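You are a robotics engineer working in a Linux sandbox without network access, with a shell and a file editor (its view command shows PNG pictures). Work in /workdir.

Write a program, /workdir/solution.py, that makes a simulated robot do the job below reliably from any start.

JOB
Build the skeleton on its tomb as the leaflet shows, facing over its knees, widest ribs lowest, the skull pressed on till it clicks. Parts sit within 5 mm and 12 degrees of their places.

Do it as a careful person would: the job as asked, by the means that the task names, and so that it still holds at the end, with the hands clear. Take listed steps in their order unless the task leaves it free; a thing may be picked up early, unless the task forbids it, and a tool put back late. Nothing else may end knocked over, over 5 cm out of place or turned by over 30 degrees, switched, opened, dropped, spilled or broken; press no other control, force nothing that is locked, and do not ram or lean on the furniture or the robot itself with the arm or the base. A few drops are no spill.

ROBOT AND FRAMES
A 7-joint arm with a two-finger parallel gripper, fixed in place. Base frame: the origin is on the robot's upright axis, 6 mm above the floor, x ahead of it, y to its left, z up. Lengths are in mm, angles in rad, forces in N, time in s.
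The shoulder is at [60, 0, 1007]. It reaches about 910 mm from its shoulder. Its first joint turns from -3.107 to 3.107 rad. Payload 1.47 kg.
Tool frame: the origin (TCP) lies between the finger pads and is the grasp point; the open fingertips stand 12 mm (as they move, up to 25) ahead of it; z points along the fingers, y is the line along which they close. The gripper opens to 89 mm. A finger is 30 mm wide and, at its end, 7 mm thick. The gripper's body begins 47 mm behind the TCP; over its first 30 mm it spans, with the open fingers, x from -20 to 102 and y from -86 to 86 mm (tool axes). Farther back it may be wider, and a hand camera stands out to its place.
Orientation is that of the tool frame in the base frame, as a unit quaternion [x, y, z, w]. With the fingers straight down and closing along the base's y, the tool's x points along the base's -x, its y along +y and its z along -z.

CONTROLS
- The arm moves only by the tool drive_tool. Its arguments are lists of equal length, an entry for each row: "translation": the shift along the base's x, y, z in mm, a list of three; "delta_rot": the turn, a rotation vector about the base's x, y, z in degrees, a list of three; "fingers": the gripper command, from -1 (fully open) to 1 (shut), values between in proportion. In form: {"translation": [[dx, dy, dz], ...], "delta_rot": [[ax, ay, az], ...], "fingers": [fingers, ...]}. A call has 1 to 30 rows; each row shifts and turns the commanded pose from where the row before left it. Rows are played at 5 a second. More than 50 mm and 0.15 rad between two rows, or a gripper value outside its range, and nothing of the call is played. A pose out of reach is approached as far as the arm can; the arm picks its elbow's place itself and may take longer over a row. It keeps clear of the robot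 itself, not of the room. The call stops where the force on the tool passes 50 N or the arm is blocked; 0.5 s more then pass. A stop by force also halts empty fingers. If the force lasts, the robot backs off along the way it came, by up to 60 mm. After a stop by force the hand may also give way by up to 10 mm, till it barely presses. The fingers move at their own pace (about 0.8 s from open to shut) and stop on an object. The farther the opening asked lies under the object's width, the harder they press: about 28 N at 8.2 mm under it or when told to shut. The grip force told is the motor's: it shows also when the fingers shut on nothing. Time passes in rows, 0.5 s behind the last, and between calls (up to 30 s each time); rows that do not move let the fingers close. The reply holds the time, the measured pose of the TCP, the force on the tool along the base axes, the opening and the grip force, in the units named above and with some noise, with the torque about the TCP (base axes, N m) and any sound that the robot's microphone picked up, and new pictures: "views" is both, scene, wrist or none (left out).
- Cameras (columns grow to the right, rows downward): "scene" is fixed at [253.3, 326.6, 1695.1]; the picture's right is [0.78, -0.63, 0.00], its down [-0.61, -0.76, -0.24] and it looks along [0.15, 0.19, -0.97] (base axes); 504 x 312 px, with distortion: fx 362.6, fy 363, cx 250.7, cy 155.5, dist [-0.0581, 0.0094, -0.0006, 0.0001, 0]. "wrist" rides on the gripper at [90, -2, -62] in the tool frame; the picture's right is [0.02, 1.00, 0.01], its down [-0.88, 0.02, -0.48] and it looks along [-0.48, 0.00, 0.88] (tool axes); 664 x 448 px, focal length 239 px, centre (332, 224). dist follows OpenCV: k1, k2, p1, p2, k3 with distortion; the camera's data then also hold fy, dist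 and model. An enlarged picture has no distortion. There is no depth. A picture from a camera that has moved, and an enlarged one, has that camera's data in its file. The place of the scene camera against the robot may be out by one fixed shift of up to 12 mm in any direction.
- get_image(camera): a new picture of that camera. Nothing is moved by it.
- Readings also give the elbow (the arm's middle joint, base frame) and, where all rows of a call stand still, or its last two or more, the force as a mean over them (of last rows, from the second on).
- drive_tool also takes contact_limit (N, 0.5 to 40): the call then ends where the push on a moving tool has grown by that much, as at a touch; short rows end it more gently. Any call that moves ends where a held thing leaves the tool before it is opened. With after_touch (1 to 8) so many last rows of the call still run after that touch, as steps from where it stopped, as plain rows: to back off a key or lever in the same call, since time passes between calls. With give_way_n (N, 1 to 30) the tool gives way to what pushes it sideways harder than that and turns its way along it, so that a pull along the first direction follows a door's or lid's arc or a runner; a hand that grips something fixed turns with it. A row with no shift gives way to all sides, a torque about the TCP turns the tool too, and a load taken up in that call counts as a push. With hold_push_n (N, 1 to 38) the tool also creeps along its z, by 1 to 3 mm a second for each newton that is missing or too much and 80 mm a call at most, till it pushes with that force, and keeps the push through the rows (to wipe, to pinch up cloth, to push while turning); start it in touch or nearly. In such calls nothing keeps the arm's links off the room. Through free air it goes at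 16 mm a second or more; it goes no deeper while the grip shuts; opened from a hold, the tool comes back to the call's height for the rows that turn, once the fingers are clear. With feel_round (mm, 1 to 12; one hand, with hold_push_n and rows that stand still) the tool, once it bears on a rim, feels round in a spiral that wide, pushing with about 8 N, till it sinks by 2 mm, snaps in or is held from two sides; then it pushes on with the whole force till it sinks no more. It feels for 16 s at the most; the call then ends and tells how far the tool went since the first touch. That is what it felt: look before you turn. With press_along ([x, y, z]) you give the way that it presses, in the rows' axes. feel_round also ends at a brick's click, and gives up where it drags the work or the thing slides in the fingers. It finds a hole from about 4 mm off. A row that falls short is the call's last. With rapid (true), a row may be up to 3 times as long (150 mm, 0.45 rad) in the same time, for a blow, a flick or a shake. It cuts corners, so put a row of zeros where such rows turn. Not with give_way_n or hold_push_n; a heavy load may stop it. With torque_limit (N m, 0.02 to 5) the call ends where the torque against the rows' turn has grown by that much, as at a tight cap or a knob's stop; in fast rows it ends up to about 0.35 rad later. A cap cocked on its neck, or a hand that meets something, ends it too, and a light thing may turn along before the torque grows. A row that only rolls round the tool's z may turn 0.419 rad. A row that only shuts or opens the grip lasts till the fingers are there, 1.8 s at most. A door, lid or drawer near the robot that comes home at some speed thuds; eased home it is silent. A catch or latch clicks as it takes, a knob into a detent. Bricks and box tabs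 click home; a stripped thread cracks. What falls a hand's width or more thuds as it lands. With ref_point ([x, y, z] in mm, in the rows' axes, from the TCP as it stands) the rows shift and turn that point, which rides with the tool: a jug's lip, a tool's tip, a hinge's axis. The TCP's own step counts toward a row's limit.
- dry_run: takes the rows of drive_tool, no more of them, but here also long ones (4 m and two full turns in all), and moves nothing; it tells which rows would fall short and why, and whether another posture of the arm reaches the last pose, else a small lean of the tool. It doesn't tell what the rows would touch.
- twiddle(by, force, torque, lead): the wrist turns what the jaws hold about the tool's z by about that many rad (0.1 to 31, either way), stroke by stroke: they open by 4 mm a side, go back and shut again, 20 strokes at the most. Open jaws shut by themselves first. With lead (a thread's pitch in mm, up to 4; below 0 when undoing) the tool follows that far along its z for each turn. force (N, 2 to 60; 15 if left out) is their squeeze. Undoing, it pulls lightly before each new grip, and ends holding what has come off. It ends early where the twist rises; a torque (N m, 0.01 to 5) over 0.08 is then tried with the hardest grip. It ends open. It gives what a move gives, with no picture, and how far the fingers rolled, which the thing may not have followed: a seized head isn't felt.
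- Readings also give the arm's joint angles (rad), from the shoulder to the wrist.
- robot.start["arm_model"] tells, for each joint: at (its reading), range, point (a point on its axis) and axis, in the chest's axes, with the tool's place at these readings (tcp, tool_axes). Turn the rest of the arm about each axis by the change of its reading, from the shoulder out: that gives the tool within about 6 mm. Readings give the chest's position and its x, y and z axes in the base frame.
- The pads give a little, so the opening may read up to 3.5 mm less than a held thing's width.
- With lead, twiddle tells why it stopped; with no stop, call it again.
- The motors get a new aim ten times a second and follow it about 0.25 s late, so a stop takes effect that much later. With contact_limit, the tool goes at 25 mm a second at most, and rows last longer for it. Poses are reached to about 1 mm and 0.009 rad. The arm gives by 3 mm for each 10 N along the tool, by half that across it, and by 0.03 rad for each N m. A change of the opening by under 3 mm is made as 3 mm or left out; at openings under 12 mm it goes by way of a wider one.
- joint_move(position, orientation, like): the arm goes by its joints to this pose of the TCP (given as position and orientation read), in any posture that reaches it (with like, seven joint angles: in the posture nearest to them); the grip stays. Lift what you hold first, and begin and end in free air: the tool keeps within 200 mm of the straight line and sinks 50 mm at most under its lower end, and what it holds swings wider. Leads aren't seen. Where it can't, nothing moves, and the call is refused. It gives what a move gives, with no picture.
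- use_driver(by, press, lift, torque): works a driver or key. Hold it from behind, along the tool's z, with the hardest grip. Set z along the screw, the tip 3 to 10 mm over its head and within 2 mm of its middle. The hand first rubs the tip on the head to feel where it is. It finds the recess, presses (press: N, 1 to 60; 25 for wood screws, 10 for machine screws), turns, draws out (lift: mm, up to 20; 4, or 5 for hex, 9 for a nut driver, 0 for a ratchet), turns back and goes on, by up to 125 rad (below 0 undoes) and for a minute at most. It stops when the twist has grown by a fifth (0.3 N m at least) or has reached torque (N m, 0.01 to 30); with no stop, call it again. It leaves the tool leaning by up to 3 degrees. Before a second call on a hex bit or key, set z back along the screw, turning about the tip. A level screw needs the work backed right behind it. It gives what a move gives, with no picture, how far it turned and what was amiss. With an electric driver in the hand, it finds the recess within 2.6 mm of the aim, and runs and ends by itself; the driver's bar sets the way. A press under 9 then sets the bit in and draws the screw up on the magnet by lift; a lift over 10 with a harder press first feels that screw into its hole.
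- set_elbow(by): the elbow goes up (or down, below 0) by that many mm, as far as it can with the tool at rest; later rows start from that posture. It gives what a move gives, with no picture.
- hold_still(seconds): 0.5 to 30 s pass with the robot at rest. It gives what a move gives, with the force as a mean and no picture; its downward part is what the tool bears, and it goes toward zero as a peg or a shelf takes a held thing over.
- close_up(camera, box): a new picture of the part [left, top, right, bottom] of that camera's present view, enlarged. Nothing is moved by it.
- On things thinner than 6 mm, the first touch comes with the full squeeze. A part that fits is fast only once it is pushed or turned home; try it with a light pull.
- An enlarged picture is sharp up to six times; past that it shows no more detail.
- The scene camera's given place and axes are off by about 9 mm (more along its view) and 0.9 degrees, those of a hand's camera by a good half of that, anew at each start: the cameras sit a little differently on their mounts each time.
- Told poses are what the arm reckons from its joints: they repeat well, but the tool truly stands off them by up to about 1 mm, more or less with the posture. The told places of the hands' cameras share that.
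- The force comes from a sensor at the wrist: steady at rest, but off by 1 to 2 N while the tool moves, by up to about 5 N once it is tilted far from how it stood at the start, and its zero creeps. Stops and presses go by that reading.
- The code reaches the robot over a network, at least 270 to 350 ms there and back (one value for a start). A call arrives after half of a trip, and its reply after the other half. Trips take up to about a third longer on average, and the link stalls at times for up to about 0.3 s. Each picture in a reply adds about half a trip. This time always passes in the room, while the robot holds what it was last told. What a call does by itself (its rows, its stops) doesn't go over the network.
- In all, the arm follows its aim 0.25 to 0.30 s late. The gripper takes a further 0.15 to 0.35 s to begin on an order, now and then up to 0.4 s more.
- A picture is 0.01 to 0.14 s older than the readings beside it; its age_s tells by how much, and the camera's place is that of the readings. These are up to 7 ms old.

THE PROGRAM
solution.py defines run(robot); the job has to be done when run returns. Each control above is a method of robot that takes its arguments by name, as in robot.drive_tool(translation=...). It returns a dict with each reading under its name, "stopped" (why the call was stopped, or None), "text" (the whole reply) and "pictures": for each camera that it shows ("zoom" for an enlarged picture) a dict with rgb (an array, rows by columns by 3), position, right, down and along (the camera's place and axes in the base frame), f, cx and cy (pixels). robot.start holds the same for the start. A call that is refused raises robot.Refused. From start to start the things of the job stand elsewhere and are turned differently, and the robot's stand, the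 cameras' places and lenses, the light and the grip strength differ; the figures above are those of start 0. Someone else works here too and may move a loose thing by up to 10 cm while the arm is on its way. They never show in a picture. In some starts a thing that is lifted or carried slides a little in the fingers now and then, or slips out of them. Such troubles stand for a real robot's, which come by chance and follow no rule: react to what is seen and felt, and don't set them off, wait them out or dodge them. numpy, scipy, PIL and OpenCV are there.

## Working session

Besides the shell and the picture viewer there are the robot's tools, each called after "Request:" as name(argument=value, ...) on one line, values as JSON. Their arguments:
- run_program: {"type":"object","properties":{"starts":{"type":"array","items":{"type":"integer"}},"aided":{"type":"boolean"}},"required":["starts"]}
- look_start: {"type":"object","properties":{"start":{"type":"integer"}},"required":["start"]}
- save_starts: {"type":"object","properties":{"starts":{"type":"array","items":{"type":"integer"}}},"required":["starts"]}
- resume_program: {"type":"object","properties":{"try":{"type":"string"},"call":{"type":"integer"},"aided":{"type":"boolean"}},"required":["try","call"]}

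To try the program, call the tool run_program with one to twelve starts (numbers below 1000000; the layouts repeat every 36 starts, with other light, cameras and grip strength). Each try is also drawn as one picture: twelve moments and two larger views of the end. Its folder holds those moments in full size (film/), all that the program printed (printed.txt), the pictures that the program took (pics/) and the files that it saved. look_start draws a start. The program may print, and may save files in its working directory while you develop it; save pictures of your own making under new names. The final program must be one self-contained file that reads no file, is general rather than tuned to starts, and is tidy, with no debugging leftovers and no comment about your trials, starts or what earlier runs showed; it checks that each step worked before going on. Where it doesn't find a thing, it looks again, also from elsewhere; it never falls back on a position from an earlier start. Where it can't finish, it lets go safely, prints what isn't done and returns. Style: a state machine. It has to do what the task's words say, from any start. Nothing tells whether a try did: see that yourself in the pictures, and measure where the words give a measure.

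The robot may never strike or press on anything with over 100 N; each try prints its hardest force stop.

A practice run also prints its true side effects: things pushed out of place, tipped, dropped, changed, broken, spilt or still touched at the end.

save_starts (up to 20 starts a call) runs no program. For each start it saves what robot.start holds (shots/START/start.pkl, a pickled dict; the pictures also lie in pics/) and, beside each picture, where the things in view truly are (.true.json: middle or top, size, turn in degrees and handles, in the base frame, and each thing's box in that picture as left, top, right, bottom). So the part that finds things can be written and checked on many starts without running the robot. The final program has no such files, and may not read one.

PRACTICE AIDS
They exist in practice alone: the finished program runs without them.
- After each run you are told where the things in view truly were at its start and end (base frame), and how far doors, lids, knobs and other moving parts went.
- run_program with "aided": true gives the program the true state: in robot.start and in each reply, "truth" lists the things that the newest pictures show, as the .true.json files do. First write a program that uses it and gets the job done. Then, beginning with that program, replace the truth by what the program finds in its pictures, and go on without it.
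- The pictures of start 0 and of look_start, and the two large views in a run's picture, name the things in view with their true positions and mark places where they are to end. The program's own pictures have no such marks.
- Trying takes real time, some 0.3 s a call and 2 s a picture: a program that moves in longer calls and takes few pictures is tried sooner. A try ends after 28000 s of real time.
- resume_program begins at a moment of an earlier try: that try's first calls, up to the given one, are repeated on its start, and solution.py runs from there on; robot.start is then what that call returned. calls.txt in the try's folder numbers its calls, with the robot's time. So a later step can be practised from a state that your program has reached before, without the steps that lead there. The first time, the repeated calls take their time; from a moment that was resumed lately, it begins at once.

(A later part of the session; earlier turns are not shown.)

```bash
cd /workdir && cat src/30_vision.py src/35_search.py
```

```text
# ---------------------------------------------------------------- fitting shapes to pictures

class View:
    """A picture of the hand camera, with the poses of the camera and the tool."""

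    MIX = np.array([[1 / 3, 1 / 3, 1 / 3], [0.9, 0.0, -0.9], [-0.4, 0.8, -0.4]], np.float32)

    def __init__(self, picture, camera, tool, opening):
        self.rgb = np.ascontiguousarray(picture["rgb"], np.uint8)
        self.f = picture["f"]
        self.centre = np.array([picture["cx"], picture["cy"]]) - 0.5
        self.size = np.array(self.rgb.shape[1::-1])
        self.camera, self.tool, self.opening = camera, tool, opening
        self.colours = cv2.GaussianBlur(self.rgb.astype(np.float32), (0, 0), 0.7) @ self.MIX.T

    @property
    def eye(self):
        return self.camera[:3, 3]

    @cached_property
    def tints(self):
        return tints(self)

    @cached_property
    def ivory(self):
        return ivory(self)

    @cached_property
    def bare(self):
        return bare_table(self)

    def project(self, points):
        """Pixels and depths of points in the base frame."""
        local = (np.asarray(points, float) - self.eye) @ self.camera[:3, :3]
        depth = np.maximum(local[..., 2], 3.0)
        return self.centre + self.f * local[..., :2] / depth[..., None], depth

    def rays(self, pixels):
        flat = (np.asarray(pixels, float) - self.centre) / self.f
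        return unit(np.concatenate([flat, np.ones_like(flat[..., :1])], -1)) @ self.camera[:3, :3].T

    def on_level(self, pixels, z):
        rays = self.rays(pixels)
        return self.eye + rays * (z - self.eye[2]) / np.minimum(rays[..., 2:], -0.05)

    def shows(self, points, margin=3):
        """Which points are inside the picture and not behind a finger."""
        pixels, depth = self.project(points)
        shown = (depth > 10) & (pixels > margin).all(1) & (pixels < self.size - 1 - margin).all(1)
        to_tool = inv(self.tool)
        eye = apply(to_tool, self.eye)
        way = apply(to_tool, points) - eye + 1e-9
        for low, high in finger_boxes(self.opening):
            one, other = (low - 0.7 - eye) / way, (high + 0.7 - eye) / way
            enters = np.minimum(one, other).max(1)
            shown &= (enters > 1) | (enters > np.maximum(one, other).min(1))
        return shown

    def silhouettes(self, shape, frame):
        """For each solid, its outline as a closed loop of points in the base frame."""
        eye, loops = apply(inv(frame), self.eye), []
        for grazed in shape.grazing_points(eye):
            points = apply(frame, grazed)
            order = cv2.convexHull(self.project(points)[0].astype(np.float32), returnPoints=False)[:, 0]
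            loops.append(points[np.r_[order, order[0]]])
        return loops

    def fill(self, loops):
        mask = np.zeros(self.rgb.shape[:2], np.uint8)
        for loop in loops:
            pixels = np.clip(self.project(loop)[0], -2e4, 2e4)
            cv2.fillConvexPoly(mask, np.round(pixels * 8).astype(np.int32), 1, shift=3)
        return mask

    def depths(self, points, typical):
        """A half-size map of the nearest depth of surfaces given as points about 3 mm apart."""
        nearest = np.full(self.size[::-1] // 2 + 1, 1e4, np.float32)
        pixels, depth = self.project(points)
        inside = (pixels > 0).all(1) & (pixels < self.size - 1).all(1)
        x, y = np.round(pixels[inside] / 2).astype(int).T
        np.minimum.at(nearest, (y, x), depth[inside])
        width = 2 * int(1.15 * self.f / typical) + 1
        return cv2.erode(nearest, np.ones((width, width), np.uint8))


@dataclass(eq=False)
class Body:
    """A shape at a pose and a scale. Its score is the share of its outline found in pictures."""
    shape: Shape
    pose: np.ndarray
    scale: float
    score: float = 0.0

    @property
    def frame(self):
        return self.pose @ np.diag([self.scale] * 3 + [1])

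    @property
    def position(self):
        return self.pose[:3, 3]

    @property
    def middle(self):
        return self.point(self.shape.skin().mean(0))

    def at(self, new_pose):
        return Body(self.shape, new_pose, self.scale, self.score)

    def point(self, local):
        return apply(self.frame, local)

    def skin(self):
        return self.point(self.shape.skin())


@dataclass
class Outline:
    """Samples along the edges that a body should show in a view."""
    points: np.ndarray
    pixels: np.ndarray
    depth: np.ndarray
    normals: np.ndarray
    dark: np.ndarray
    weight: np.ndarray
    line: np.ndarray


def pick(image, pixels):
    x, y = np.round(pixels).astype(int).T
    return image[np.clip(y, 0, image.shape[0] - 1), np.clip(x, 0, image.shape[1] - 1)]


def outline(body, view, hidden=None, spacing=4.0):
    frame = body.frame
    loops = view.silhouettes(body.shape, frame)
    eye = apply(inv(frame), view.eye)
    lines = [(k, loop, False, 1.0) for k, loop in enumerate(loops) if body.shape.solids[k].traced]
    for k, rim in enumerate(body.shape.rims, len(loops)):
        if rim.faces_eye(eye):
            lines.append((k, apply(frame, rim.points), rim.dark, rim.weight))
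    columns = [(np.zeros((0, 3)), np.zeros((0, 2)), np.zeros(0, bool), np.zeros(0), np.zeros(0, int))]
    for k, line, dark, weight in lines:
        pixels, depth = view.project(line)
        steps = np.diff(pixels, axis=0)
        run = np.r_[0, np.cumsum(norm(steps, axis=1) + 1e-9)]
        count = int(np.clip(run[-1] / spacing, 12 if dark else 2, 800))
        place = np.interp((np.arange(count) + 0.5) * run[-1] / count, run, np.arange(len(run)))
        i, part = place.astype(int), place % 1
        part = part / depth[i + 1] / (part / depth[i + 1] + (1 - part) / depth[i])
        columns.append((line[i] + part[:, None] * (line[i + 1] - line[i]), unit(steps[i])[:, ::-1] * (-1, 1),
                        np.full(count, dark), np.full(count, weight), np.full(count, k)))
    points, normals, dark, weight, line = (np.concatenate(column) for column in zip(*columns))
    pixels, depth = view.project(points)
    keep = view.shows(points)
    keep &= (line >= len(loops)) | (pick(view.fill(loops), pixels - 2.0 * normals) == 0)
    if hidden is not None:
        keep &= pick(hidden, pixels / 2) > depth - 5
    return Outline(*(column[keep] for column in (points, pixels, depth, normals, dark, weight, line)))


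def find_edges(view, samples, reach, count=3):
    """The strongest edges across each sample: their offsets (px) and how much each is trusted."""
    steps = np.arange(-reach - 2, reach + 3, dtype=np.float32)
    tangents = samples.normals[:, ::-1] * (1, -1)
    profile = 0
    for side in (-1.5, 0.0, 1.5):
        grid = (samples.pixels + side * tangents)[:, None] + steps[:, None] * samples.normals[:, None]
        profile = profile + cv2.remap(view.colours, grid.astype(np.float32), None, cv2.INTER_CUBIC,
                                      borderMode=cv2.BORDER_REPLICATE) / 3
    slope = (profile[:, 2:] - profile[:, :-2]) / 2
    strength = np.where(samples.dark[:, None], np.maximum(slope[..., 0], 0), norm(slope, axis=2))
    before, middle, after = strength[:, :-2], strength[:, 1:-1], strength[:, 2:]
    floor = ndimage.grey_opening(strength, size=(1, 9), mode="nearest")[:, 1:-1]
    peaks = np.where((middle >= before) & (middle > after), middle - floor, 0)
    offsets = steps[2:-2] + np.clip(0.5 * (after - before) / np.maximum(2 * middle - before - after, 1e-6), -1, 1)
    best = np.argsort(-peaks, axis=1)[:, :count]
    peaks, offsets = np.take_along_axis(peaks, best, 1), np.take_along_axis(offsets, best, 1)
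    return offsets, np.clip((peaks - 0.7) / 1.6, 0, 1) * np.sqrt(peaks / (peaks[:, :1] + 1e-6))


def agreement(body, views, masks):
    """The share of a body's outline that lies on edges in the views."""
    found = total = 0.0
    for view, hidden in zip(views, masks):
        samples = outline(body, view, hidden)
        if len(samples.pixels):
            offsets, trust = find_edges(view, samples, 6)
            near = np.abs(offsets) < (0.7 + 0.2 * view.f / samples.depth)[:, None]
            found += samples.weight @ (trust * near).max(1)
            total += samples.weight.sum()
    return found / max(total, 60.0)


def fit(body, views, spread, reach, others=None, axes=np.eye(3), pivot=None):
    """Move a body till its outline lies on the edges in the views.

    spread tells how far it may be off: three shifts and three turns (about pivot, along axes)
    and the scale. Edges are first sought within reach (mm). others are points on things that may hide it."""
    spread = np.r_[spread[:3], np.radians(spread[3:6]), spread[6]]
    masks = [None if others is None else view.depths(others, norm(body.position - view.eye)) for view in views]
    pivot = body.position if pivot is None else pivot
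    start, state = body, np.zeros(7)
    for window in (reach, reach * 0.6, reach * 0.3, reach * 0.15, 0.0, 0.0):
        columns = []
        for view, hidden in zip(views, masks):
            samples = outline(body, view, hidden)
            if len(samples.pixels) < 5:
                continue
            grain = samples.depth / view.f
            offsets, trust = find_edges(view, samples, int(np.clip(max(window, 0.5) / np.median(grain), 3, 60)))
            slant = -(samples.normals * (samples.pixels - view.centre)).sum(1) / view.f
            across = np.c_[samples.normals, slant] @ view.camera[:3, :3].T
            lever = samples.points - pivot - axes @ (state * spread)[:3]
            rows = np.c_[across @ axes, np.cross(lever, across) @ axes,
                         (across * (samples.points - body.position)).sum(1)]
            columns.append((rows * spread, offsets * grain[:, None], trust, samples.weight, grain))
        if not columns:
            return Body(start.shape, start.pose, start.scale)
        rows, offsets, trust, weight, grain = (np.concatenate(column) for column in zip(*columns))
        weight = weight * min(1.0, 60 * len(columns) / weight.sum()) / (0.06 + 0.3 * grain + 0.05 * window) ** 2
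        step = np.zeros(7)
        for share in (0.7, 0.5, 0.35, 0.25, 0.18, 0.12):
            width = (share * window + 0.12 + 0.7 * grain)[:, None]
            belief = trust / (1 + ((offsets - (rows @ step)[:, None]) / width) ** 2) ** 2
            chosen = np.take_along_axis(offsets, belief.argmax(1)[:, None], 1)[:, 0]
            weighted = rows.T * (weight * belief.max(1))
            step = np.linalg.solve(weighted @ rows + np.eye(7), weighted @ chosen - state)
        state += step
        change = state * spread
        motion = pose(pivot + axes @ change[:3], Rotation.from_rotvec(axes @ change[3:6]).as_matrix()) @ pose(-pivot)
        body = Body(start.shape, motion @ start.pose, start.scale * (1 + change[6]))
    body.score = agreement(body, views, masks)
    return body


# ---------------------------------------------------------------- finding things in pictures

def camera_correction(views):
    """How the camera truly sits against its told pose: the pose that makes the lines of
    sight to the same features in different views meet."""
    sift = cv2.SIFT_create(1500, contrastThreshold=0.02, enable_precise_upscale=True)
    found = [sift.detectAndCompute(cv2.cvtColor(view.rgb, cv2.COLOR_RGB2GRAY), None) for view in views]
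    rays = [view.rays([key.pt for key in keys]) @ view.camera[:3, :3] for view, (keys, _) in zip(views, found)]
    cameras, sights, blur = [], [], []
    for i, j in itertools.combinations(range(len(views)), 2):
        for best, second in cv2.BFMatcher().knnMatch(found[i][1], found[j][1], k=2):
            if best.distance < 0.72 * second.distance and norm(views[i].eye - views[j].eye) > 30:
                cameras.append((views[i].camera, views[j].camera))
                sights.append((rays[i][best.queryIdx], rays[j][best.trainIdx]))
                blur.append(np.hypot(found[i][0][best.queryIdx].size, found[j][0][best.trainIdx].size))
    cameras, sights = np.array(cameras), np.array(sights)
    weight = 1 / (0.4 + 40 * np.array(blur) / views[0].f)

    def correction(state):
        return pose(state[3:], Rotation.from_rotvec(state[:3] / 1000).as_matrix())

    def misses(state):
        """In mrad."""
        true = cameras @ correction(state)
        ways = np.einsum("nkij,nkj->nki", true[..., :3, :3], sights)
        normals = np.cross(np.diff(true[..., :3, 3], axis=1), ways)
        return 1000 * (normals[:, 0] * ways[:, 1]).sum(1) / norm(normals, axis=(1, 2))

    state = np.zeros(6)
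    for limit, softness in ((40, 6), (10, 2), (4, 0.6)):
        kept = np.abs(misses(state)) < limit
        state = least_squares(lambda s: np.r_[(misses(s) * weight)[kept], s / 100], state,
                              loss="cauchy", f_scale=softness).x
    return correction(state)


def tints(view):
    """Brightness, yellowness and redness of each pixel, as logarithms against the table, which
    is the bluest large surface. Not a number where the fingers are."""
    logs = np.log(cv2.GaussianBlur(view.rgb.astype(np.float32), (0, 0), 0.9) + 4)
    result = logs @ np.array([[1 / 3, 1 / 3, 1 / 3], [0.5, 0.5, -1], [1, -1, 0]], np.float32).T
    fingers = Shape([block(box_corners(*box)) for box in finger_boxes(view.opening)])
    result[cv2.dilate(view.fill(view.silhouettes(fingers, view.tool)), np.ones((9, 9), np.uint8)) > 0] = np.nan
    sample = result[::3, ::3].reshape(-1, 3)
    sample = sample[(sample[:, 0] > np.nanpercentile(sample[:, 0], 80) - 0.9) & (sample[:, 0] < np.log(240))]
    return result - np.median(sample[sample[:, 1] < np.percentile(sample[:, 1], 10) + 0.045], axis=0)


def ramp(values, low, high):
    return np.clip((values - low) / (high - low), 0, 1)


def ivory(view):
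    """How much each pixel looks like bone, from 0 to 1."""
    bright, yellow, red = np.moveaxis(view.tints, 2, 0)
    glare = ramp(view.rgb.max(2), 225.0, 245.0) * ramp(bright, 0.2, 0.35)
    return (np.maximum(ramp(yellow, 0.04, 0.11), glare) * ramp(red, 0.19, 0.13)
            * ramp(bright, -1.1, -0.7)).astype(np.float32)


def bare_table(view):
    """The pixels that show the table: smooth patches of its colour, not dark throughout."""
    tint = np.nan_to_num(view.tints, nan=-3.0)
    bright, yellow, red = np.moveaxis(cv2.blur(tint, (3, 3)), 2, 0)
    smooth = np.hypot(*np.gradient(bright)) < 0.045
    patches, _ = ndimage.label(smooth & (np.abs(yellow) < 0.035) & (np.abs(red) < 0.035))
    lit = np.bincount(patches[bright > -0.3], minlength=patches.max() + 1) > 300
    return (lit[patches] & (patches > 0)).astype(np.float32)


class Chart:
    """A square grid on a level, onto which pictures are laid."""

    def __init__(self, middle, half, grain):
        self.middle, self.grain = np.array(middle, float), grain
        self.half = int(half / grain)
        self.size = 2 * self.half + 1
        self.grid = self.points(np.dstack(np.meshgrid(*[np.arange(self.size)] * 2)))

    def points(self, cells):
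        flat = (np.asarray(cells, float) - self.half) * self.grain
        return self.middle + np.concatenate([flat, np.zeros_like(flat[..., :1])], -1)

    def cells(self, points):
        return (np.asarray(points) - self.middle)[..., :2] / self.grain + self.half

    def lay(self, view, image, above=0.0):
        pixels = view.project(self.grid + above * UP)[0].astype(np.float32)
        return cv2.remap(image, pixels, None, cv2.INTER_LINEAR, borderValue=(np.nan,) * 3)

    def peak(self, values):
        return self.grid[np.unravel_index(values.argmax(), values.shape)]

    def distances(self, points):
        """For each cell, how far it is from the nearest of the points, seen from above."""
        empty = np.ones((self.size, self.size), bool)
        x, y = np.clip(np.round(self.cells(points)), 0, self.size - 1).astype(int).T
        empty[y, x] = False
        return ndimage.distance_transform_edt(empty) * self.grain


def known_mean(layers):
    """The mean over the layers that hold a number; a cell that few of them know counts less."""
    return np.nansum(layers, 0) / np.maximum(np.isfinite(layers).sum(0), len(layers) / 2).astype(np.float32)


def table_level(views, middle):
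    """The height at which the views agree best about the table's outline."""
    chart = Chart(middle, 450, 4.0)
    floors = [ramp(view.tints[..., 1], 0.1, 0.3) for view in views]

    def discord(above):
        layers = np.array([chart.lay(view, floor, above) for view, floor in zip(views, floors)])
        mean = known_mean(layers)
        rim = ndimage.distance_transform_edt(~ndimage.binary_opening(mean < 0.02, iterations=4)) < 10
        return np.nansum((layers - mean)[:, rim] ** 2) / rim.sum()

    return middle[2] + min(np.arange(-40.0, 41.0, 4.0), key=discord)


def find_box(shape, wooden, views, middle, scales):
    """Find the tomb or the holder by the rectangle of its top; middle is a point on the table."""
    chart = Chart(middle, 450, 2.5)
    half = shape.solids[0].centres.max(0)[:2] / chart.grain
    features, guesses = [view.tints for view in views], []
    for scale in scales:
        layers = np.array([chart.lay(view, tint, TOP * scale) for view, tint in zip(views, features)])
        slope = (np.gradient(layers, axis=2) + 1j * np.gradient(layers, axis=1)) ** 2
        edges = known_mean(slope.sum(3) * (np.abs(slope).sum(3) + 0.03 ** 2) ** -1)
        wood = known_mean(ramp(layers[..., 2], 0.05, 0.15))
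        maps = np.dstack([edges.real, edges.imag, wood if wooden else 1 - wood]).astype(np.float32)
        x, y = np.round(half * scale).astype(int)
        for yaw in range(0, 180, 4):
            warp = cv2.getRotationMatrix2D((chart.half, chart.half), yaw, 1.0)
            turned = cv2.warpAffine(maps, warp, maps.shape[:2])
            across = turned[..., :2] @ heading(2 * yaw)[:2].astype(np.float32)
            ends = np.sqrt(np.maximum(cv2.blur(across, (2, 2 * y)), 0))
            sides = np.sqrt(np.maximum(cv2.blur(-across, (2 * x, 2)), 0))
            score = sum(np.roll(ends, way * x, 1) + np.roll(sides, way * y, 0) for way in (1, -1))
            score *= cv2.blur(turned[..., 2], (2 * x, 2 * y))
            _, best, _, cell = cv2.minMaxLoc(score)
            place = chart.points(cv2.invertAffineTransform(warp) @ (*cell, 1))
            guesses.append(Body(shape, standing(place, yaw), scale, best))
    fits = [fit(guess.at(guess.pose @ turn("z", back)), views, (4, 4, 5, 0, 0, 4, 0.03), 6.0)
            for guess in distinct(guesses, 3, 15, 20) for back in (0, 180)]
    return max(fits, key=lambda body: body.score)


def distinct(bodies, count, apart, angle):
    """The bodies with the best scores, leaving out those that lie much like a better one."""
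    kept = []
    for body in sorted(bodies, key=lambda body: -body.score):
        if all(distance(body.pose, other.pose) > apart or norm(rotation_between(body.pose, other.pose)) > angle
               for other in kept):
            kept.append(body)
        if len(kept) == count:
            break
    return kept


def likeness(body, views, chart, layers, slack):
    """Slide a body over the charted views by up to slack cells, to where bone colour fills it best."""
    size = chart.size - 2 * slack
    score = 0

    def paint(view, loops):
        mask = np.zeros((size, size), np.uint8)
        for loop in loops:
            cast = view.eye + (loop - view.eye) * (chart.middle[2] - view.eye[2]) / (loop[:, 2:] - view.eye[2])
            cv2.fillConvexPoly(mask, cv2.convexHull(np.round(chart.cells(cast) - slack).astype(np.int32)), 1)
        return mask

    frame = body.frame
    for view, layer in zip(views, layers):
        eye = apply(inv(frame), view.eye)
        whole = paint(view, [apply(frame, points) for points in body.shape.grazing_points(eye)])
        dark = paint(view, [apply(frame, rim.points) for rim in body.shape.rims if rim.painted and rim.faces_eye(eye)])
        round_it = cv2.dilate(whole, np.ones((7, 7), np.uint8)) - whole
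        pattern = (whole > dark) / max(whole.sum() - dark.sum(), 1) - (round_it + 2.0 * dark) / (round_it + 2 * dark).sum()
        score = score + cv2.matchTemplate(layer, pattern.astype(np.float32), cv2.TM_CCORR) / len(views)
    _, best, _, cell = cv2.minMaxLoc(score)
    return Body(body.shape, shift(*(np.array(cell) - slack) * chart.grain) @ body.pose, body.scale, best)


def recognise(kind, views, spot, scale, fallen, others):
    """The best fit of a kind of bone that lies on the level of a spot, near it."""
    chart = Chart(spot + 8 * UP, 100, 1.0)
    layers = [np.nan_to_num(chart.lay(view, view.ivory), nan=0.3) for view in views]
    skin, guesses = kind.skin() * scale, []
    for attitude in kind.attitudes(fallen):
        points = apply(attitude, skin)
        resting = pose(spot - (*points[:, :2].mean(0), points[:, 2].min())) @ attitude
        guesses.append(likeness(Body(kind, resting, scale), views, chart, layers, 36))
    guesses = distinct(guesses, 10 if fallen else 5, 6, 20)
    spread = (4, 4, 2, 15, 15, 15, 0) if fallen else (4, 4, 0.7, 0, 0, 15, 0)
    fits = [fit(guess, views, spread, 5.0, others, pivot=guess.middle)
            for guess in guesses if guess.score > max(0.3, guesses[0].score - 0.15)]
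    if not fits:
        return Body(kind, guesses[0].pose, scale)
    best = max(fits, key=lambda body: body.score)
    best = fit(best, views, spread, 2.0, others, pivot=best.middle)
    best.score *= ramp(likeness(best, views, chart, layers, 1).score, *((0.45, 0.7) if kind is VERTEBRA else (0.1, 0.4)))
    return best
```

```bash
cd /workdir && cat src/40_scene.py src/50_arm.py dev/lib.py dev/d3.py dev/d2.py dev/d1.py dev/e9.py show.py; ls runs
```

```text
# ---------------------------------------------------------------- what is on the table

class Scene:
    """All that is known about the table and the things on it."""

    def __init__(self, middle):
        self.middle = middle
        self.tomb = self.holder = None
        self.loose = []                  # bones on the table or in the holder
        self.placed = {}                 # step number -> the bone's pose in the tomb's frame
        self.clutter = np.zeros((0, 3))  # points on things that are no part of the job
        self.chart = self.inland = self.bare = None

    @property
    def table(self):
        return self.middle[2]

    @property
    def scale(self):
        return self.tomb.scale

    def place(self, step):
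        """The bone of a step where it belongs."""
        kind, place = STEPS[step]
        return Body(kind, self.tomb.pose @ pose(place[:3, 3] * self.scale, place[:3, :3]), self.scale)

    def built(self, step):
        """The bone of a finished step where it was last seen."""
        return self.place(step).at(self.tomb.pose @ self.placed[step])

    def points(self, *without, clutter=True):
        """Points on everything, except on the given bodies or the bones of the given steps."""
        bodies = [body for body in [self.tomb, self.holder] + self.loose if body and body not in without]
        bodies += [self.built(step) for step in self.placed if step not in without]
        return np.vstack([body.skin() for body in bodies] + [self.clutter if clutter else self.clutter[:0]])

    def chart_table(self, views):
        """Note where the table is bare and how far each cell is from its edge."""
        self.chart = Chart(self.middle, 520, 4.0)
        self.bare = np.nansum([self.chart.lay(view, view.bare) for view in views], 0) > 0.9
        patches, _ = ndimage.label(ndimage.binary_opening(self.bare, iterations=2))
        floor = known_mean([self.chart.lay(view, view.tints[..., 1].copy()) for view in views]) > 0.2
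        top, _ = ndimage.label(ndimage.binary_opening(~floor, iterations=3))
        cells = np.argwhere((patches > 0) & (top == np.bincount(top[(patches > 0) & (top > 0)]).argmax()))
        outline_ = cv2.convexHull(cells[:, ::-1].astype(np.int32))
        self.inland = ndimage.distance_transform_edt(
            cv2.fillConvexPoly(np.zeros(floor.shape, np.uint8), outline_, 1)) * self.chart.grain
        self.bare |= floor & (self.inland < 10)

    def chart_clutter(self, views):
        """Find the other things: where the table is not bare, as high as no view sees past them."""
        chart = self.chart
        unknown = ~self.bare & (chart.distances(self.points(clutter=False)) > 9)
        patches, _ = ndimage.label(ndimage.binary_opening(unknown, iterations=2))
        points = [np.zeros((0, 3))]
        for patch in np.unique(patches[(self.inland > 15) & (patches > 0)]):
            inside = ndimage.distance_transform_edt(patches == patch) * chart.grain
            feet, depth = chart.grid[inside > 4], inside[inside > 4]
            leaflet = depth.max() > 85
            for height in np.arange(0, 285 if leaflet else 130, 7.0):
                standing_ = depth >= 0.4 * height if leaflet else np.ones(len(feet), bool)
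                for view in views:
                    pixels = view.project(feet + height * UP)[0]
                    standing_ &= (pick(view.bare, pixels) == 0) | ((pixels < 0) | (pixels > view.size)).any(1)
                feet, depth = feet[standing_], depth[standing_]
                points.append((feet[depth < 0.4 * height + 10] if leaflet else feet) + height * UP)
        self.clutter = np.vstack(points)

    def edge_distance(self, points):
        return pick(self.inland, self.chart.cells(points))

    def promising_spots(self, views, level):
        """A chart of how likely a bone that is not yet known lies on a level."""
        chart = Chart((*self.middle[:2], level), 520, 4.0)
        bone = known_mean([chart.lay(view, cv2.blur(view.ivory, (3, 3)), 9.0) for view in views])
        bone *= (self.inland > 4) & (chart.distances(self.points(self.tomb, self.holder, clutter=False)) > 6)
        return chart, cv2.GaussianBlur(bone, (0, 0), 2.0) - cv2.GaussianBlur(bone, (0, 0), 9.0)


# ---------------------------------------------------------------- the robot's controls

class Setback(Exception):
    """A step did not work out."""


def camera_pose(picture):
    axes = np.array([picture["right"], picture["down"], picture["along"]], float).T
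    return pose(picture["position"], Rotation.from_matrix(axes).as_matrix())


class Arm:
    """Moves the tool between poses and takes pictures with the hand camera."""

    WIDEST = 88.9

    def __init__(self, robot):
        self.robot = robot
        self.model = Kinematics(robot.start)
        self.fingers = -1.0
        self.note(robot.start)
        self.aim = self.tool
        self.lens = robot.start["pictures"]["wrist"]
        self.mount = inv(self.tool) @ camera_pose(self.lens)
        self.correction = np.eye(4)

    def note(self, reply):
        self.tool = pose(reply["position"], Rotation.from_quat(reply["orientation"]).as_matrix())
        self.joints = np.array(reply["joint angles"], float)
        self.opening = float(reply["opening"])
        self.force = np.array(reply.get("mean force", reply["force"]), float)
        return reply

    def drive(self, *targets, stride=40.0, still=0, **options):
        """Move straight from pose to pose, stride mm in a row. Gives the last reply."""
        rows = []
        for target in targets:
            way, twist = target[:3, 3] - self.aim[:3, 3], rotation_between(self.aim, target)
            count = int(np.ceil(max(norm(way) / stride, norm(twist) / 8.0, 1e-3)))
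            rows += [np.r_[way, twist] / count] * count
            self.aim = target
        rows = np.array(rows + [np.zeros(6)] * still)
        for batch in np.array_split(rows, -(-len(rows) // 30)):
            reply = self.note(self.robot.drive_tool(
                translation=batch[:, :3].tolist(), delta_rot=batch[:, 3:].tolist(),
                fingers=[self.fingers] * len(batch), **options))
            if reply["stopped"] or any("out of reach" in key for key in reply):
                self.aim = self.tool
                break
        return reply

    def set_opening(self, opening):
        """Ask for an opening; the fingers go there during the next rows."""
        self.fingers = float(np.clip(1 - 2 * opening / self.WIDEST, -1, 1))

    def swing(self, target, joints):
        """Go to a pose by the joints."""
        self.note(self.robot.joint_move(position=target[:3, 3].tolist(), like=joints.tolist(),
                                        orientation=Rotation.from_matrix(target[:3, :3]).as_quat().tolist()))
        self.aim = target

    def view(self, picture):
        told = camera_pose(picture)
        return View(picture, told @ self.correction, told @ inv(self.mount), self.opening)

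    def look(self, points, margin=0.0):
        """An enlarged picture of the part of the view that holds the points, and a margin in mm."""
        local = apply(inv(self.tool @ self.mount @ self.correction), points)
        depth = np.maximum(local[:, 2:], 20.0)
        size = np.array(self.lens["rgb"].shape[1::-1], float)
        low = np.maximum(self.lens["f"] * ((local[:, :2] - margin) / depth).min(0) + size / 2, 0)
        high = np.minimum(self.lens["f"] * ((local[:, :2] + margin) / depth).max(0) + size / 2, size)
        half = size / 2 * np.clip(((high - low) / size).max(), 1 / 6, 1)
        middle = np.clip((low + high) / 2, half, size - half)
        reply = self.robot.close_up(camera="wrist", box=np.r_[middle - half, middle + half].tolist())
        return self.view(reply["pictures"]["zoom"])


import glob,pickle,sys,json,time
sys.path.insert(0,'/workdir');sys.path.insert(0,'/workdir/dev')
from mont import mont
import cal0
for _f in sorted(glob.glob('/workdir/src/*.py')): exec(compile(open(_f).read(),_f,'exec'))
np.set_printoptions(precision=2,suppress=True,linewidth=200)
def load_old(run):
    L=pickle.load(open(f'/workdir/runs/{run}/log.pkl','rb'))
    x=cal0.calibrate([l['pic'] for l in L if l['tag'] in('cal','mid')])[0]
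    fix=pose(x[3:6],Rotation.from_rotvec(x[:3]/1000).as_matrix())
    told=lambda p:pose(p['position'],Rotation.from_matrix(np.array([p['right'],p['down'],p['along']]).T).as_matrix())
    M=np.mean([inv(pose(l['p'],l['R']))@told(l['pic']) for l in L if l['tag']=='cal'],0);M[:3,:3]=Rotation.from_matrix(M[:3,:3]).as_matrix()
    V=[]
    for l in L:
        w=l['pic']['rgb'].shape[1]>600;c=told(l['pic'])
        v=View(l['pic'],c@fix if w else c,c@inv(M) if w else pose(l['p'],l['R']),l.get('opening') or 88.8);v.tag=l['tag'];v.truth=l.get('truth');V.append(v)
    return V
def truth(s):
    T={}
    for c in('scene','wrist'):
        for t in json.load(open(f'/workdir/shots/{s}/pics/000_{c}.true.json'))['things']: T[(t['name'],tuple(t['centre']))]=t
    return list(T.values())
def draw(view,bodies,k=1,others=None,text='',crop=False):
    im=cv2.resize(view.rgb[:,:,::-1],None,fx=k,fy=k,interpolation=cv2.INTER_CUBIC).copy();P=[]
    for b in bodies:
        s=outline(b,view,None if others is None else view.depths(others,norm(b.position-view.eye)))
        if not len(s.pixels): continue
        o,t=find_edges(view,s,6);ok=(t*(np.abs(o)<(0.7+0.2*view.f/s.depth)[:,None])).max(1)
        for p,g in zip(s.pixels,ok): cv2.circle(im,tuple(np.round(((p+.5)*k-.5)*8).astype(int)),7,(0,200,0) if g>.5 else (0,0,255),-1,cv2.LINE_AA,3)
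        P.append(s.pixels*k)
    if crop and P:
        P=np.vstack(P);a=np.maximum(P.min(0)-25,0).astype(int);b=(P.max(0)+25).astype(int);im=im[a[1]:b[1],a[0]:b[0]].copy()
    cv2.putText(im,text,(5,15),0,.5,(0,0,255))
    return im
def ortho(view,T,half,res=8,grid=5):
    "picture of the plane z=0 of frame T with a mm grid"
    hx,hy=half if np.ndim(half) else (half,half)
    xs=np.arange(-hx,hx,1/res);ys=np.arange(hy,-hy,-1/res);X,Y=np.meshgrid(xs,ys)
    uv=view.project(apply(T,np.dstack([X,Y,0*X])))[0].astype(np.float32)
    im=cv2.remap(view.rgb[:,:,::-1].copy(),uv,None,cv2.INTER_CUBIC);ov=im.copy()
    for g in range(-200,200,grid):
        c=(0,0,255) if g==0 else (255,0,0) if g%10==0 else (255,200,0)
        cv2.line(ov,(int((g+hx)*res),0),(int((g+hx)*res),9999),c);cv2.line(ov,(0,int((hy-g)*res)),(9999,int((hy-g)*res)),c)
    return cv2.addWeighted(im,.75,ov,.25,0)
from lib import *
RUNS={1:'010_start1',2:'010_start2',**{s:f'014_start{s}' for s in(3,8,12,15,18,23)}}
ims=[]
for s,r in RUNS.items():
    V=[v for v in load_old(r) if v.tag=='cal'];T={t['name']:t for v in V for t in v.truth};z=T['stone tomb']['foot_top_z'][0];k=T['stone tomb']['size'][2]/179
    S=Scene(np.array([400,420,z]));B=lambda sh,t:Body(sh,standing([*t['centre'][:2],z],t['yaw']),k)
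    S.tomb=B(TOMB,T['stone tomb']);S.holder=B(HOLDER,T['limb holder'])
    S.loose=[Body(kd,S.holder.pose@pose(np.array(p)*k),k) for kd,p in zip((LEG,LEG,ARM,ARM),HOLDER_SOCKETS)]
    t=time.time();S.chart_table(V);S.chart_clutter(V);c,m=S.promising_spots(V,z);print(s,len(S.clutter),time.time()-t)
    H=np.zeros(m.shape);x,y=np.round(c.cells(S.clutter)).astype(int).T;np.maximum.at(H,(y,x),S.clutter[:,2]-z+1)
    im=cv2.applyColorMap(np.clip(H*1.5,0,255).astype(np.uint8),cv2.COLORMAP_JET);im[H==0]=(S.bare*60+(S.inland>0)*60)[H==0][:,None]
    ims+=[im[::-1].copy(),cv2.applyColorMap(np.clip(m*500,0,255).astype(np.uint8),cv2.COLORMAP_JET)[::-1].copy()]
    if 'skeleton leaflet' in T: print(T['skeleton leaflet'])
mont(ims,4,'/workdir/tmp/m.png',1.6)
from lib import *
N={'pelvis':PELVIS,'vertebra':VERTEBRA,'wide rib ring':WIDE_RIBS,'middle rib ring':MIDDLE_RIBS,'narrow rib ring':NARROW_RIBS,'shoulder bone':SHOULDERS,'skull':SKULL}
ims=[]
for s in (3,8,12,15,18,23):
    V=load_old(f'014_start{s}');T={t['name']:t for v in V for t in v.truth};z=T['stone tomb']['foot_top_z'][0];sc=T['stone tomb']['size'][2]/179
    for v in V[8:]:
        t=v.truth[0]
        if t['name'] not in N and 'candle' not in t['name']: continue
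        if not v.shows(np.array(t['centre'])+np.c_[circle(8)*15,np.zeros(8)]).all(): continue
        t0=time.time();R={n:recognise(k,[v],np.array([*t['centre'][:2],z])+[8,-8,0],sc,False) for n,k in N.items()}
        o=sorted(R,key=lambda n:-R[n].score*getattr(R[n],'like',0));b=R[o[0]];f=lambda n:f"{n[:5]} {R[n].score:.2f}/{getattr(R[n],'like',0):.2f}"
        p=360/len(N[o[0]].symmetries);e=(yaw_of(b.pose)-t['yaw']+p/2)%p-p/2
        if o[0]!=t['name'] or abs(e)>1.5 or b.score<.75 or R[o[1]].score*getattr(R[o[1]],'like',0)>.5*b.score*b.like:
            print(s,t['name'][:6],f(o[0]),f(o[1]),round(e,1),round(time.time()-t0,1));ims.append(draw(v,[b],crop=True,text=f'{s}'))
mont(ims,8,'/workdir/tmp/m.png',.7)
from lib import *
RUNS={0:'010_start0',1:'010_start1',2:'010_start2',**{s:f'014_start{s}' for s in(3,8,12,15,18,23)}}
for s,r in RUNS.items():
    V=[v for v in load_old(r) if v.tag=='cal'];T={t['name']:t for v in V for t in v.truth};z=T['stone tomb']['foot_top_z'][0]
    t0=time.time();m=np.array([400,420,740.]);m[2]=table_level(V,m);t1=time.time()
    tb=find_box(TOMB,False,V,m,np.arange(.88,1.13,.04));t2=time.time();z0=m[2];m[2]=tb.position[2]
    h=find_box(HOLDER,True,V,m,[tb.scale]);t3=time.time()
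    t=T['stone tomb'];u=T['limb holder']
    print(s,z0-z,tb.position-[*t['centre'][:2],z],round(wrap(yaw_of(tb.pose)-t['yaw']),1),round(tb.scale-t['size'][2]/179,3),round(tb.score,2),'|',h.position-[*u['centre'][:2],z],round(wrap(yaw_of(h.pose)-u['yaw']),1),round(h.scale-tb.scale,3),round(h.score,2),np.diff([t0,t1,t2,t3]))
import pickle
SURV=[(0,560,0,30),(-23,540,0,30),(-15,400,-80,10),(3,420,-120,0),(21,420,90,10),(25,560,0,30),(2,400,0,30),(0,520,110,20)]
def run(robot):
    a=Arm(robot);K=a.model;sc=robot.start['pictures']['scene'];L=[]
    X=sc['position']+sc['along']*(sc['position'][2]-740)/-sc['along'][2];a0=(K.bearing(X)+50)/2
    for az,r,d,t in SURV:
        T=hand_pose(K.shoulder*[1,1,0]+r*heading(a0+az)+[0,0,1040],a0+az+d,t)
        a.swing(T,K.solve(T));a.drive(still=2);r=robot.get_image(camera='wrist')
        L.append(dict(tag='cal',pic=r['pictures']['wrist'],p=a.tool[:3,3],R=a.tool[:3,:3],truth=r['truth']))
    seen={}
    for l in L:
        for t in l['truth']: seen[(t['name'],tuple(t['centre']))]=t
    for az in (-10,15):
        T=hand_pose(K.shoulder*[1,1,0]+480*heading(a0+az)+[0,0,1020],a0+az,30);a.swing(T,K.solve(T));a.drive(still=2)
        for t in seen.values():
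            if max(t['size'])>100: continue
            pic=[];v=a.view;a.view=pic.append;a.look([t['centre']],55);a.view=v
            L.append(dict(tag='z',pic=pic[0],p=a.tool[:3,3],R=a.tool[:3,:3],truth=[t]))
    pickle.dump(L,open('log.pkl','wb'))
import sys,pickle,cv2
from mont import mont
L=pickle.load(open(sys.argv[1]+'/log.pkl','rb'))
ims=[]
for i,l in enumerate(L):
    if any(t in l['tag'] for t in sys.argv[4:]):
        im=l['pic']['rgb'][:,:,::-1].copy();cv2.putText(im,f"{i} {l['tag']}",(5,15),0,.5,(0,0,255));ims.append(im)
mont(ims,int(sys.argv[2]),'tmp/m.png',float(sys.argv[3]))
002_start1
004_start2
005_start4
006_start4
007_start4
008_start5
009_start5
010_start0
010_start1
010_start2
011_start0
012_start5
014_start12
014_start15
014_start18
014_start23
014_start3
014_start8
```

View /workdir/start0/pics/000_scene.png

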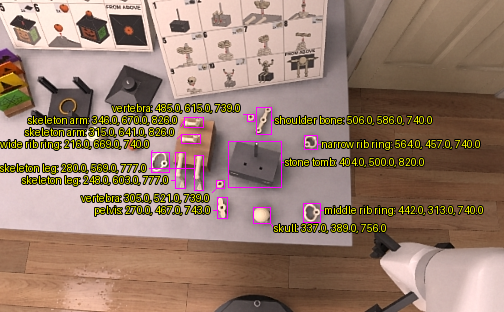

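```bash
cd /workdir && python3 - <<'E'
import pickle
L=pickle.load(open('runs/009_start5/log.pkl','rb'))
print([(i,l['tag']) for i,l in enumerate(L)])
E
cat dev/e6.py dev/e5.py dev/base0.py; cat mont.py; ls runs/009_start5 runs/009_start5/pics | head -30; cat shots/0/pics/000_scene.true.json | head -c 3500
```

```text
[(0, 'cal'), (1, 'cal'), (2, 'cal'), (3, 'cal'), (4, 'cal'), (5, 'cal'), (6, 'cal'), (7, 'cal'), (8, 'skull'), (9, 'skull'), (10, 'skull'), (11, 'skull'), (12, 'skull'), (13, 'skull'), (14, 'skull'), (15, 'skull'), (16, 'leg'), (17, 'leg'), (18, 'leg'), (19, 'leg'), (20, 'leg'), (21, 'arm'), (22, 'arm'), (23, 'arm'), (24, 'arm'), (25, 'arm'), (26, 'legh'), (27, 'legh'), (28, 'legh'), (29, 'legs'), (30, 'legs'), (31, 'legs'), (32, 'armh'), (33, 'armh'), (34, 'armh'), (35, 'arms'), (36, 'arms'), (37, 'arms'), (38, 'skullh'), (39, 'skulls'), (40, 'skulls'), (41, 'skulls'), (42, 'skulls')]
SURV=[(45,560,180,30),(22,540,180,30),(30,400,100,10),(48,420,60,0),(66,420,270,10),(70,560,180,30),(47,400,180,30),(45,520,290,20)]
def run(robot):
    b,K,jm,szoom,sc=mk(robot)
    X=sc['position']+sc['along']*(sc['position'][2]-740)/-sc['along'][2]-[60,0,0];a0=np.degrees(np.arctan2(X[1],X[0]))
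    for az,r,dl,t in SURV:
        az+=(a0+52)/2-46
        a=np.radians(az)
        if jm([60+r*np.cos(a),r*np.sin(a),1030],down(az+dl,-t)):
            b.pic('cal');b.log[-1]['opening']=b.last['opening']
            r=robot.close_up(camera='wrist',box=[152,40,512,283])
            b.log.append(dict(tag='mid',pic=r['pictures']['zoom'],p=b.p.copy(),R=b.R.copy(),truth=r['truth'],opening=b.last['opening']))
    a=np.radians(a0);jm([60+520*np.cos(a),520*np.sin(a),1030],down(a0+180,-45))
    for g in (-1,-.6,-.2,.2,.6,.9):
        b.go(b.p,g=g,still=5);b.zoom(b.p+b.R@[0,0,8],95 if g<0 else 60,'fing');b.log[-1]['opening']=b.last['opening']
    b.save()
SURV=[(45,560,180,30),(22,540,180,30),(30,400,100,10),(48,420,60,0),(66,420,270,10),(70,560,180,30),(47,400,180,30),(45,520,290,20)]
def survey(b,jm):
    for az,r,dl,t in SURV:
        a=np.radians(az)
        if jm([60+r*np.cos(a),r*np.sin(a),1030],down(az+dl,-t)): b.pic('cal')
def run(robot):
    b,K,jm,szoom,sc=mk(robot)
    survey(b,jm)
    T=robot.start['truth']
    def look(X,yaw,elev,dist,tilt,size,tag):
        a=np.radians(yaw);e=np.radians(elev);R=down(yaw,-tilt)
        c=np.array(X)+dist*np.array([-np.cos(a)*np.cos(e),-np.sin(a)*np.cos(e),np.sin(e)]);p=c-R@b.cp
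        up=p.copy();up[2]=max(p[2],1010)
        if not jm(up,R): return
        b.go(p,R,still=2,contact_limit=8);b.zoom(X,size,tag);b.go(up)
    X=[161,437,763]
    look(X,16,90,200,30,55,'skull')
    for yaw,el in((16,30),(16,50),(106,30),(61,35),(150,40),(196,55),(-30,40)): look(X,yaw,el,230 if el<45 else 200,0,55,'skull')
    X=[258,450,785]
    look(X,-128,90,260,30,110,'leg')
    for yaw,el in((142,35),(-38,35),(100,35),(20,35)): look(X,yaw,el,240,0,110,'leg')
    X=[317,530,840]
    look(X,-128,90,210,30,100,'arm')
    for yaw,el in((142,35),(-38,30),(100,35),(20,35)): look(X,yaw,el,220,0,100,'arm')
    # pick leg and arm
    for nm,c,yaw,z in(('leg',np.array([277,435.])+8*np.array([np.cos(.907),np.sin(.907)]),-128,836),('arm',np.array([303,512.]),-38,866)):
        R=down(yaw);jm([*c,1000],R);b.go(b.p,g=.3,still=5)
        r=b.go([*c,z],R,contact_limit=6);print(r['text']);b.zoom([*c,z-15],90,nm+'h')
        r=b.go(b.p,g=1,still=6);print(r['text']);b.zoom([*c,z-15],90,nm+'h')
        r=b.go([*c,z+30],step=5);print(r['text']);r=b.go([*c,1000]);b.zoom(b.p-[0,0,15],100,nm+'h')
        X=np.array([40,520,1130.]);al=X-sc['position'];al/=np.linalg.norm(al)
        zz=np.array([0,0,-1.]);zz-=al*(zz@al);zz/=np.linalg.norm(zz)
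        for y in (al,np.cross(al,zz),-np.cross(al,zz)):
            R2=np.array([np.cross(y,zz),y,zz]).T
            if jm(X-40*zz,R2): szoom(X,120,nm+'s')
        jm([*c,1020],R);r=b.go([*c,z+30],R,still=2);r=b.go([*c,z],step=3,contact_limit=8);print(r['text'])
        b.go(b.p,g=.3,still=5);b.go([*c,1000])
    c=[161,437];R=down(16);jm([*c,1000],R);b.go(b.p,g=-.4,still=5);b.go([*c,830]);r=b.go([*c,778],contact_limit=6);r=b.go(b.p,g=1,still=6);print(r['text'])
    b.go([*c,1000]);b.zoom(b.p-[0,0,15],60,'skullh')
    for y in (al,np.cross(al,zz),-np.cross(al,zz)):
        R2=np.array([np.cross(y,zz),y,zz]).T
        if jm(X-15*zz,R2): szoom(X,80,'skulls')
    z3=zz-.8*al;z3/=np.linalg.norm(z3)
    for y in (np.cross(al,zz),-np.cross(al,zz)):
        R2=np.array([np.cross(y,z3),y,z3]).T
        if jm(X-15*z3,R2): szoom(X,80,'skulls')
    b.save()
import numpy as np, pickle, time
from scipy.spatial.transform import Rotation as Rot
def down(yaw,tilt=0.0):
    "tool pointing down, camera side (tool x) toward base heading yaw+180"
    return Rot.from_euler('z',yaw,degrees=True).as_matrix()@Rot.from_euler('y',-tilt,degrees=True).as_matrix()@np.diag([-1.,1,-1])
class Bot:
    def __init__(s,robot):
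        s.r=robot; s.g=-1; s.upd(robot.start); s.log=[]
        w=robot.start['pictures']['wrist']
        s.cp=s.R.T@(w['position']-s.p); s.cR=s.R.T@np.array([w['right'],w['down'],w['along']]).T; s.f=w['f']
    def upd(s,r):
        s.last=r
        if 'position' in r:
            s.p=np.array(r['position']); s.R=Rot.from_quat(r['orientation']).as_matrix()
        return r
    def go(s,p,R=None,g=None,step=45,still=0,**kw):
        R=s.R if R is None else R
        if g is not None: s.g=g
        d=np.array(p,float)-s.p; rv=Rot.from_matrix(R@s.R.T).as_rotvec()
        n=int(max(1,np.ceil(np.linalg.norm(d)/step),np.ceil(np.linalg.norm(rv)/0.14)))
        rows=[(d/n,np.degrees(rv)/n)]*n+[(np.zeros(3),np.zeros(3))]*still
        for i in range(0,len(rows),30):
            c=rows[i:i+30]
            r=s.upd(s.r.drive_tool(translation=[x[0].tolist() for x in c],delta_rot=[x[1].tolist() for x in c],fingers=[s.g]*len(c),**kw))
            if r['stopped']: print('STOP',r['stopped']); break
        return r
    def proj(s,X):
        c=s.cR.T@(s.R.T@(np.array(X)-s.p)-s.cp)
        return np.array([332+s.f*c[0]/c[2],224+s.f*c[1]/c[2]]),c[2]
    def zoom(s,X,size,tag=''):
        uv,z=s.proj(X); h=max(448/6,size*s.f/z)/2; w=h*664/448
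        u=np.clip(uv[0],w,664-w);v=np.clip(uv[1],h,448-h)
        r=s.r.close_up(camera='wrist',box=[u-w,v-h,u+w,v+h])
        s.log.append(dict(tag=tag,pic=r['pictures']['zoom'],p=s.p.copy(),R=s.R.copy(),q=s.last.get('joint angles'),truth=r.get('truth')))
        return r
    def pic(s,tag=''):
        r=s.r.get_image(camera='wrist')
        s.log.append(dict(tag=tag,pic=r['pictures']['wrist'],p=s.p.copy(),R=s.R.copy(),q=s.last.get('joint angles'),truth=r.get('truth')))
        return r
    def save(s): pickle.dump(s.log,open('log.pkl','wb'))
import sys,cv2,numpy as np
def mont(ims,cols,out,scale=1):
    ims=[cv2.imread(i) if isinstance(i,str) else i for i in ims]
    if scale!=1: ims=[cv2.resize(i,None,fx=scale,fy=scale,interpolation=cv2.INTER_AREA if scale<1 else cv2.INTER_CUBIC) for i in ims]
    h=max(i.shape[0] for i in ims);w=max(i.shape[1] for i in ims)
    rows=(len(ims)+cols-1)//cols
    M=np.zeros((rows*h,cols*w,3),np.uint8)
    for k,i in enumerate(ims):
        M[k//cols*h:k//cols*h+i.shape[0],k%cols*w:k%cols*w+i.shape[1]]=i
    cv2.imwrite(out,M)
if __name__=='__main__':
    mont(sys.argv[4:],int(sys.argv[2]),sys.argv[1],float(sys.argv[3]))
runs/009_start5:
calls.txt
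film
film.png
log.pkl
pics
printed.txt
solution.py

runs/009_start5/pics:
000_scene.json
000_scene.png
000_wrist.json
000_wrist.png
003_wrist.json
003_wrist.png
007_wrist.json
007_wrist.png
011_wrist.json
011_wrist.png
014_wrist.json
014_wrist.png
018_wrist.json
018_wrist.png
022_wrist.json
022_wrist.png
025_wrist.json
025_wrist.png
029_wrist.json
029_wrist.png
{"time_s": 0.0, "things": [{"name": "stone tomb", "centre": [404.0, 500.0, 820.0], "size": [116.0, 77.0, 172.0], "yaw": -55.0, "tilt": 0, "foot_top_z": [734.0, 906.0], "box": [228, 141, 281, 187]}, {"name": "pelvis", "centre": [270.0, 467.0, 743.0], "size": [56.0, 21.0, 19.0], "yaw": -118.0, "tilt": 0, "foot_top_z": [734.0, 753.0], "box": [217, 197, 227, 218]}, {"name": "vertebra", "centre": [485.0, 615.0, 739.0], "size": [20.0, 20.0, 11.0], "yaw": -90.0, "tilt": 0, "foot_top_z": [734.0, 744.0], "box": [247, 114, 254, 121]}, {"name": "vertebra", "centre": [305.0, 521.0, 739.0], "size": [20.0, 20.0, 11.0], "yaw": -53.0, "tilt": 0, "foot_top_z": [734.0, 744.0], "box": [216, 180, 224, 188]}, {"name": "wide rib ring", "centre": [216.0, 669.0, 740.0], "size": [55.0, 45.0, 14.0], "yaw": -150.0, "tilt": 0, "foot_top_z": [734.0, 747.0], "box": [151, 152, 169, 172]}, {"name": "middle rib ring", "centre": [442.0, 313.0, 740.0], "size": [46.0, 42.0, 14.0], "yaw": -125.0, "tilt": 0, "foot_top_z": [734.0, 747.0], "box": [303, 203, 320, 222]}, {"name": "narrow rib ring", "centre": [564.0, 457.0, 740.0], "size": [36.0, 39.0, 14.0], "yaw": 90.0, "tilt": 0, "foot_top_z": [734.0, 747.0], "box": [304, 135, 317, 149]}, {"name": "shoulder bone", "centre": [506.0, 586.0, 740.0], "size": [81.0, 17.0, 13.0], "yaw": 27.0, "tilt": 0, "foot_top_z": [734.0, 746.0], "box": [256, 107, 271, 134]}, {"name": "skeleton leg", "centre": [248.0, 603.0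, 777.0], "size": [16.0, 82.0, 76.0], "yaw": -46.0, "tilt": 3, "foot_top_z": [736.0, 817.0], "box": [175, 152, 185, 188]}, {"name": "skeleton arm", "centre": [315.0, 641.0, 826.0], "size": [54.0, 15.0, 77.0], "yaw": -46.0, "tilt": 3, "foot_top_z": [786.0, 866.0], "box": [181, 134, 200, 143]}, {"name": "skeleton leg", "centre": [280.0, 569.0, 777.0], "size": [16.0, 82.0, 76.0], "yaw": -46.0, "tilt": 3, "foot_top_z": [736.0, 817.0], "box": [194, 155, 203, 190]}, {"name": "skeleton arm", "centre": [346.0, 670.0, 826.0], "size": [54.0, 15.0, 77.0], "yaw": -46.0, "tilt": 3, "foot_top_z": [786.0, 866.0], "box": [184, 117, 203, 127]}, {"name": "skull", "centre": [337.0, 389.0, 756.0], "size": [39.0, 42.0, 44.0], "yaw": 44.0, "tilt": 0, "foot_top_z": [734.0, 778.0], "box": [253, 207, 270, 223]}]}
```

```bash
cd /workdir && python3 show.py runs/009_start5 4 0.55 legh armh skullh && cat runs/009_start5/printed.txt | head -30 | cut -c1-900
```

```text
time: 313.2
position: [281.6, 440.6, 835.4]
orientation: [0.899, 0.438, 0.0, 0.0]
force: [0.5, -0.3, -0.6]
wrist_torque: [0.06, 0.09, 0.0]
opening: 30.8
gripper_force: 0.0
joint angles: [1.119, 0.258, -0.014, 2.124, 0.005, 0.761, 0.195]
elbow: [116.0, 111.9, 1276.9]
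joints allow a turn about the tool's z of: [2.967, -3.84]
chest position: [0.0, 0.0, 1007.0]
chest axes: [[1.0, 0.0, 0.0], [0.0, 1.0, 0.0], [0.0, 0.0, 1.0]]
time: 316.6
position: [281.8, 440.9, 835.9]
orientation: [0.899, 0.438, 0.0, 0.0]
force: [0.6, -0.1, -0.6]
mean force: [0.52, -0.15, -0.38]
wrist_torque: [0.07, 0.08, -0.01]
opening: 11.2
gripper_force: 27.8
joint angles: [1.119, 0.257, -0.014, 2.124, 0.005, 0.761, 0.195]
elbow: [114.9, 112.1, 1277.1]
joints allow a turn about the tool's z of: [2.967, -3.84]
chest position: [0.0, 0.0, 1007.0]
chest axes: [[1.0, 0.0, 0.0], [0.0, 1.0, 0.0], [0.0, 0.0, 1.0]]
time: 319.4
position: [282.3, 441.7, 866.1]
orientation: [0.899, 0.438, 0.001, 0.0]
force: [0.5, -0.4, -0.5]
wrist_torque: [0.07, 0.09, -0.02]
```

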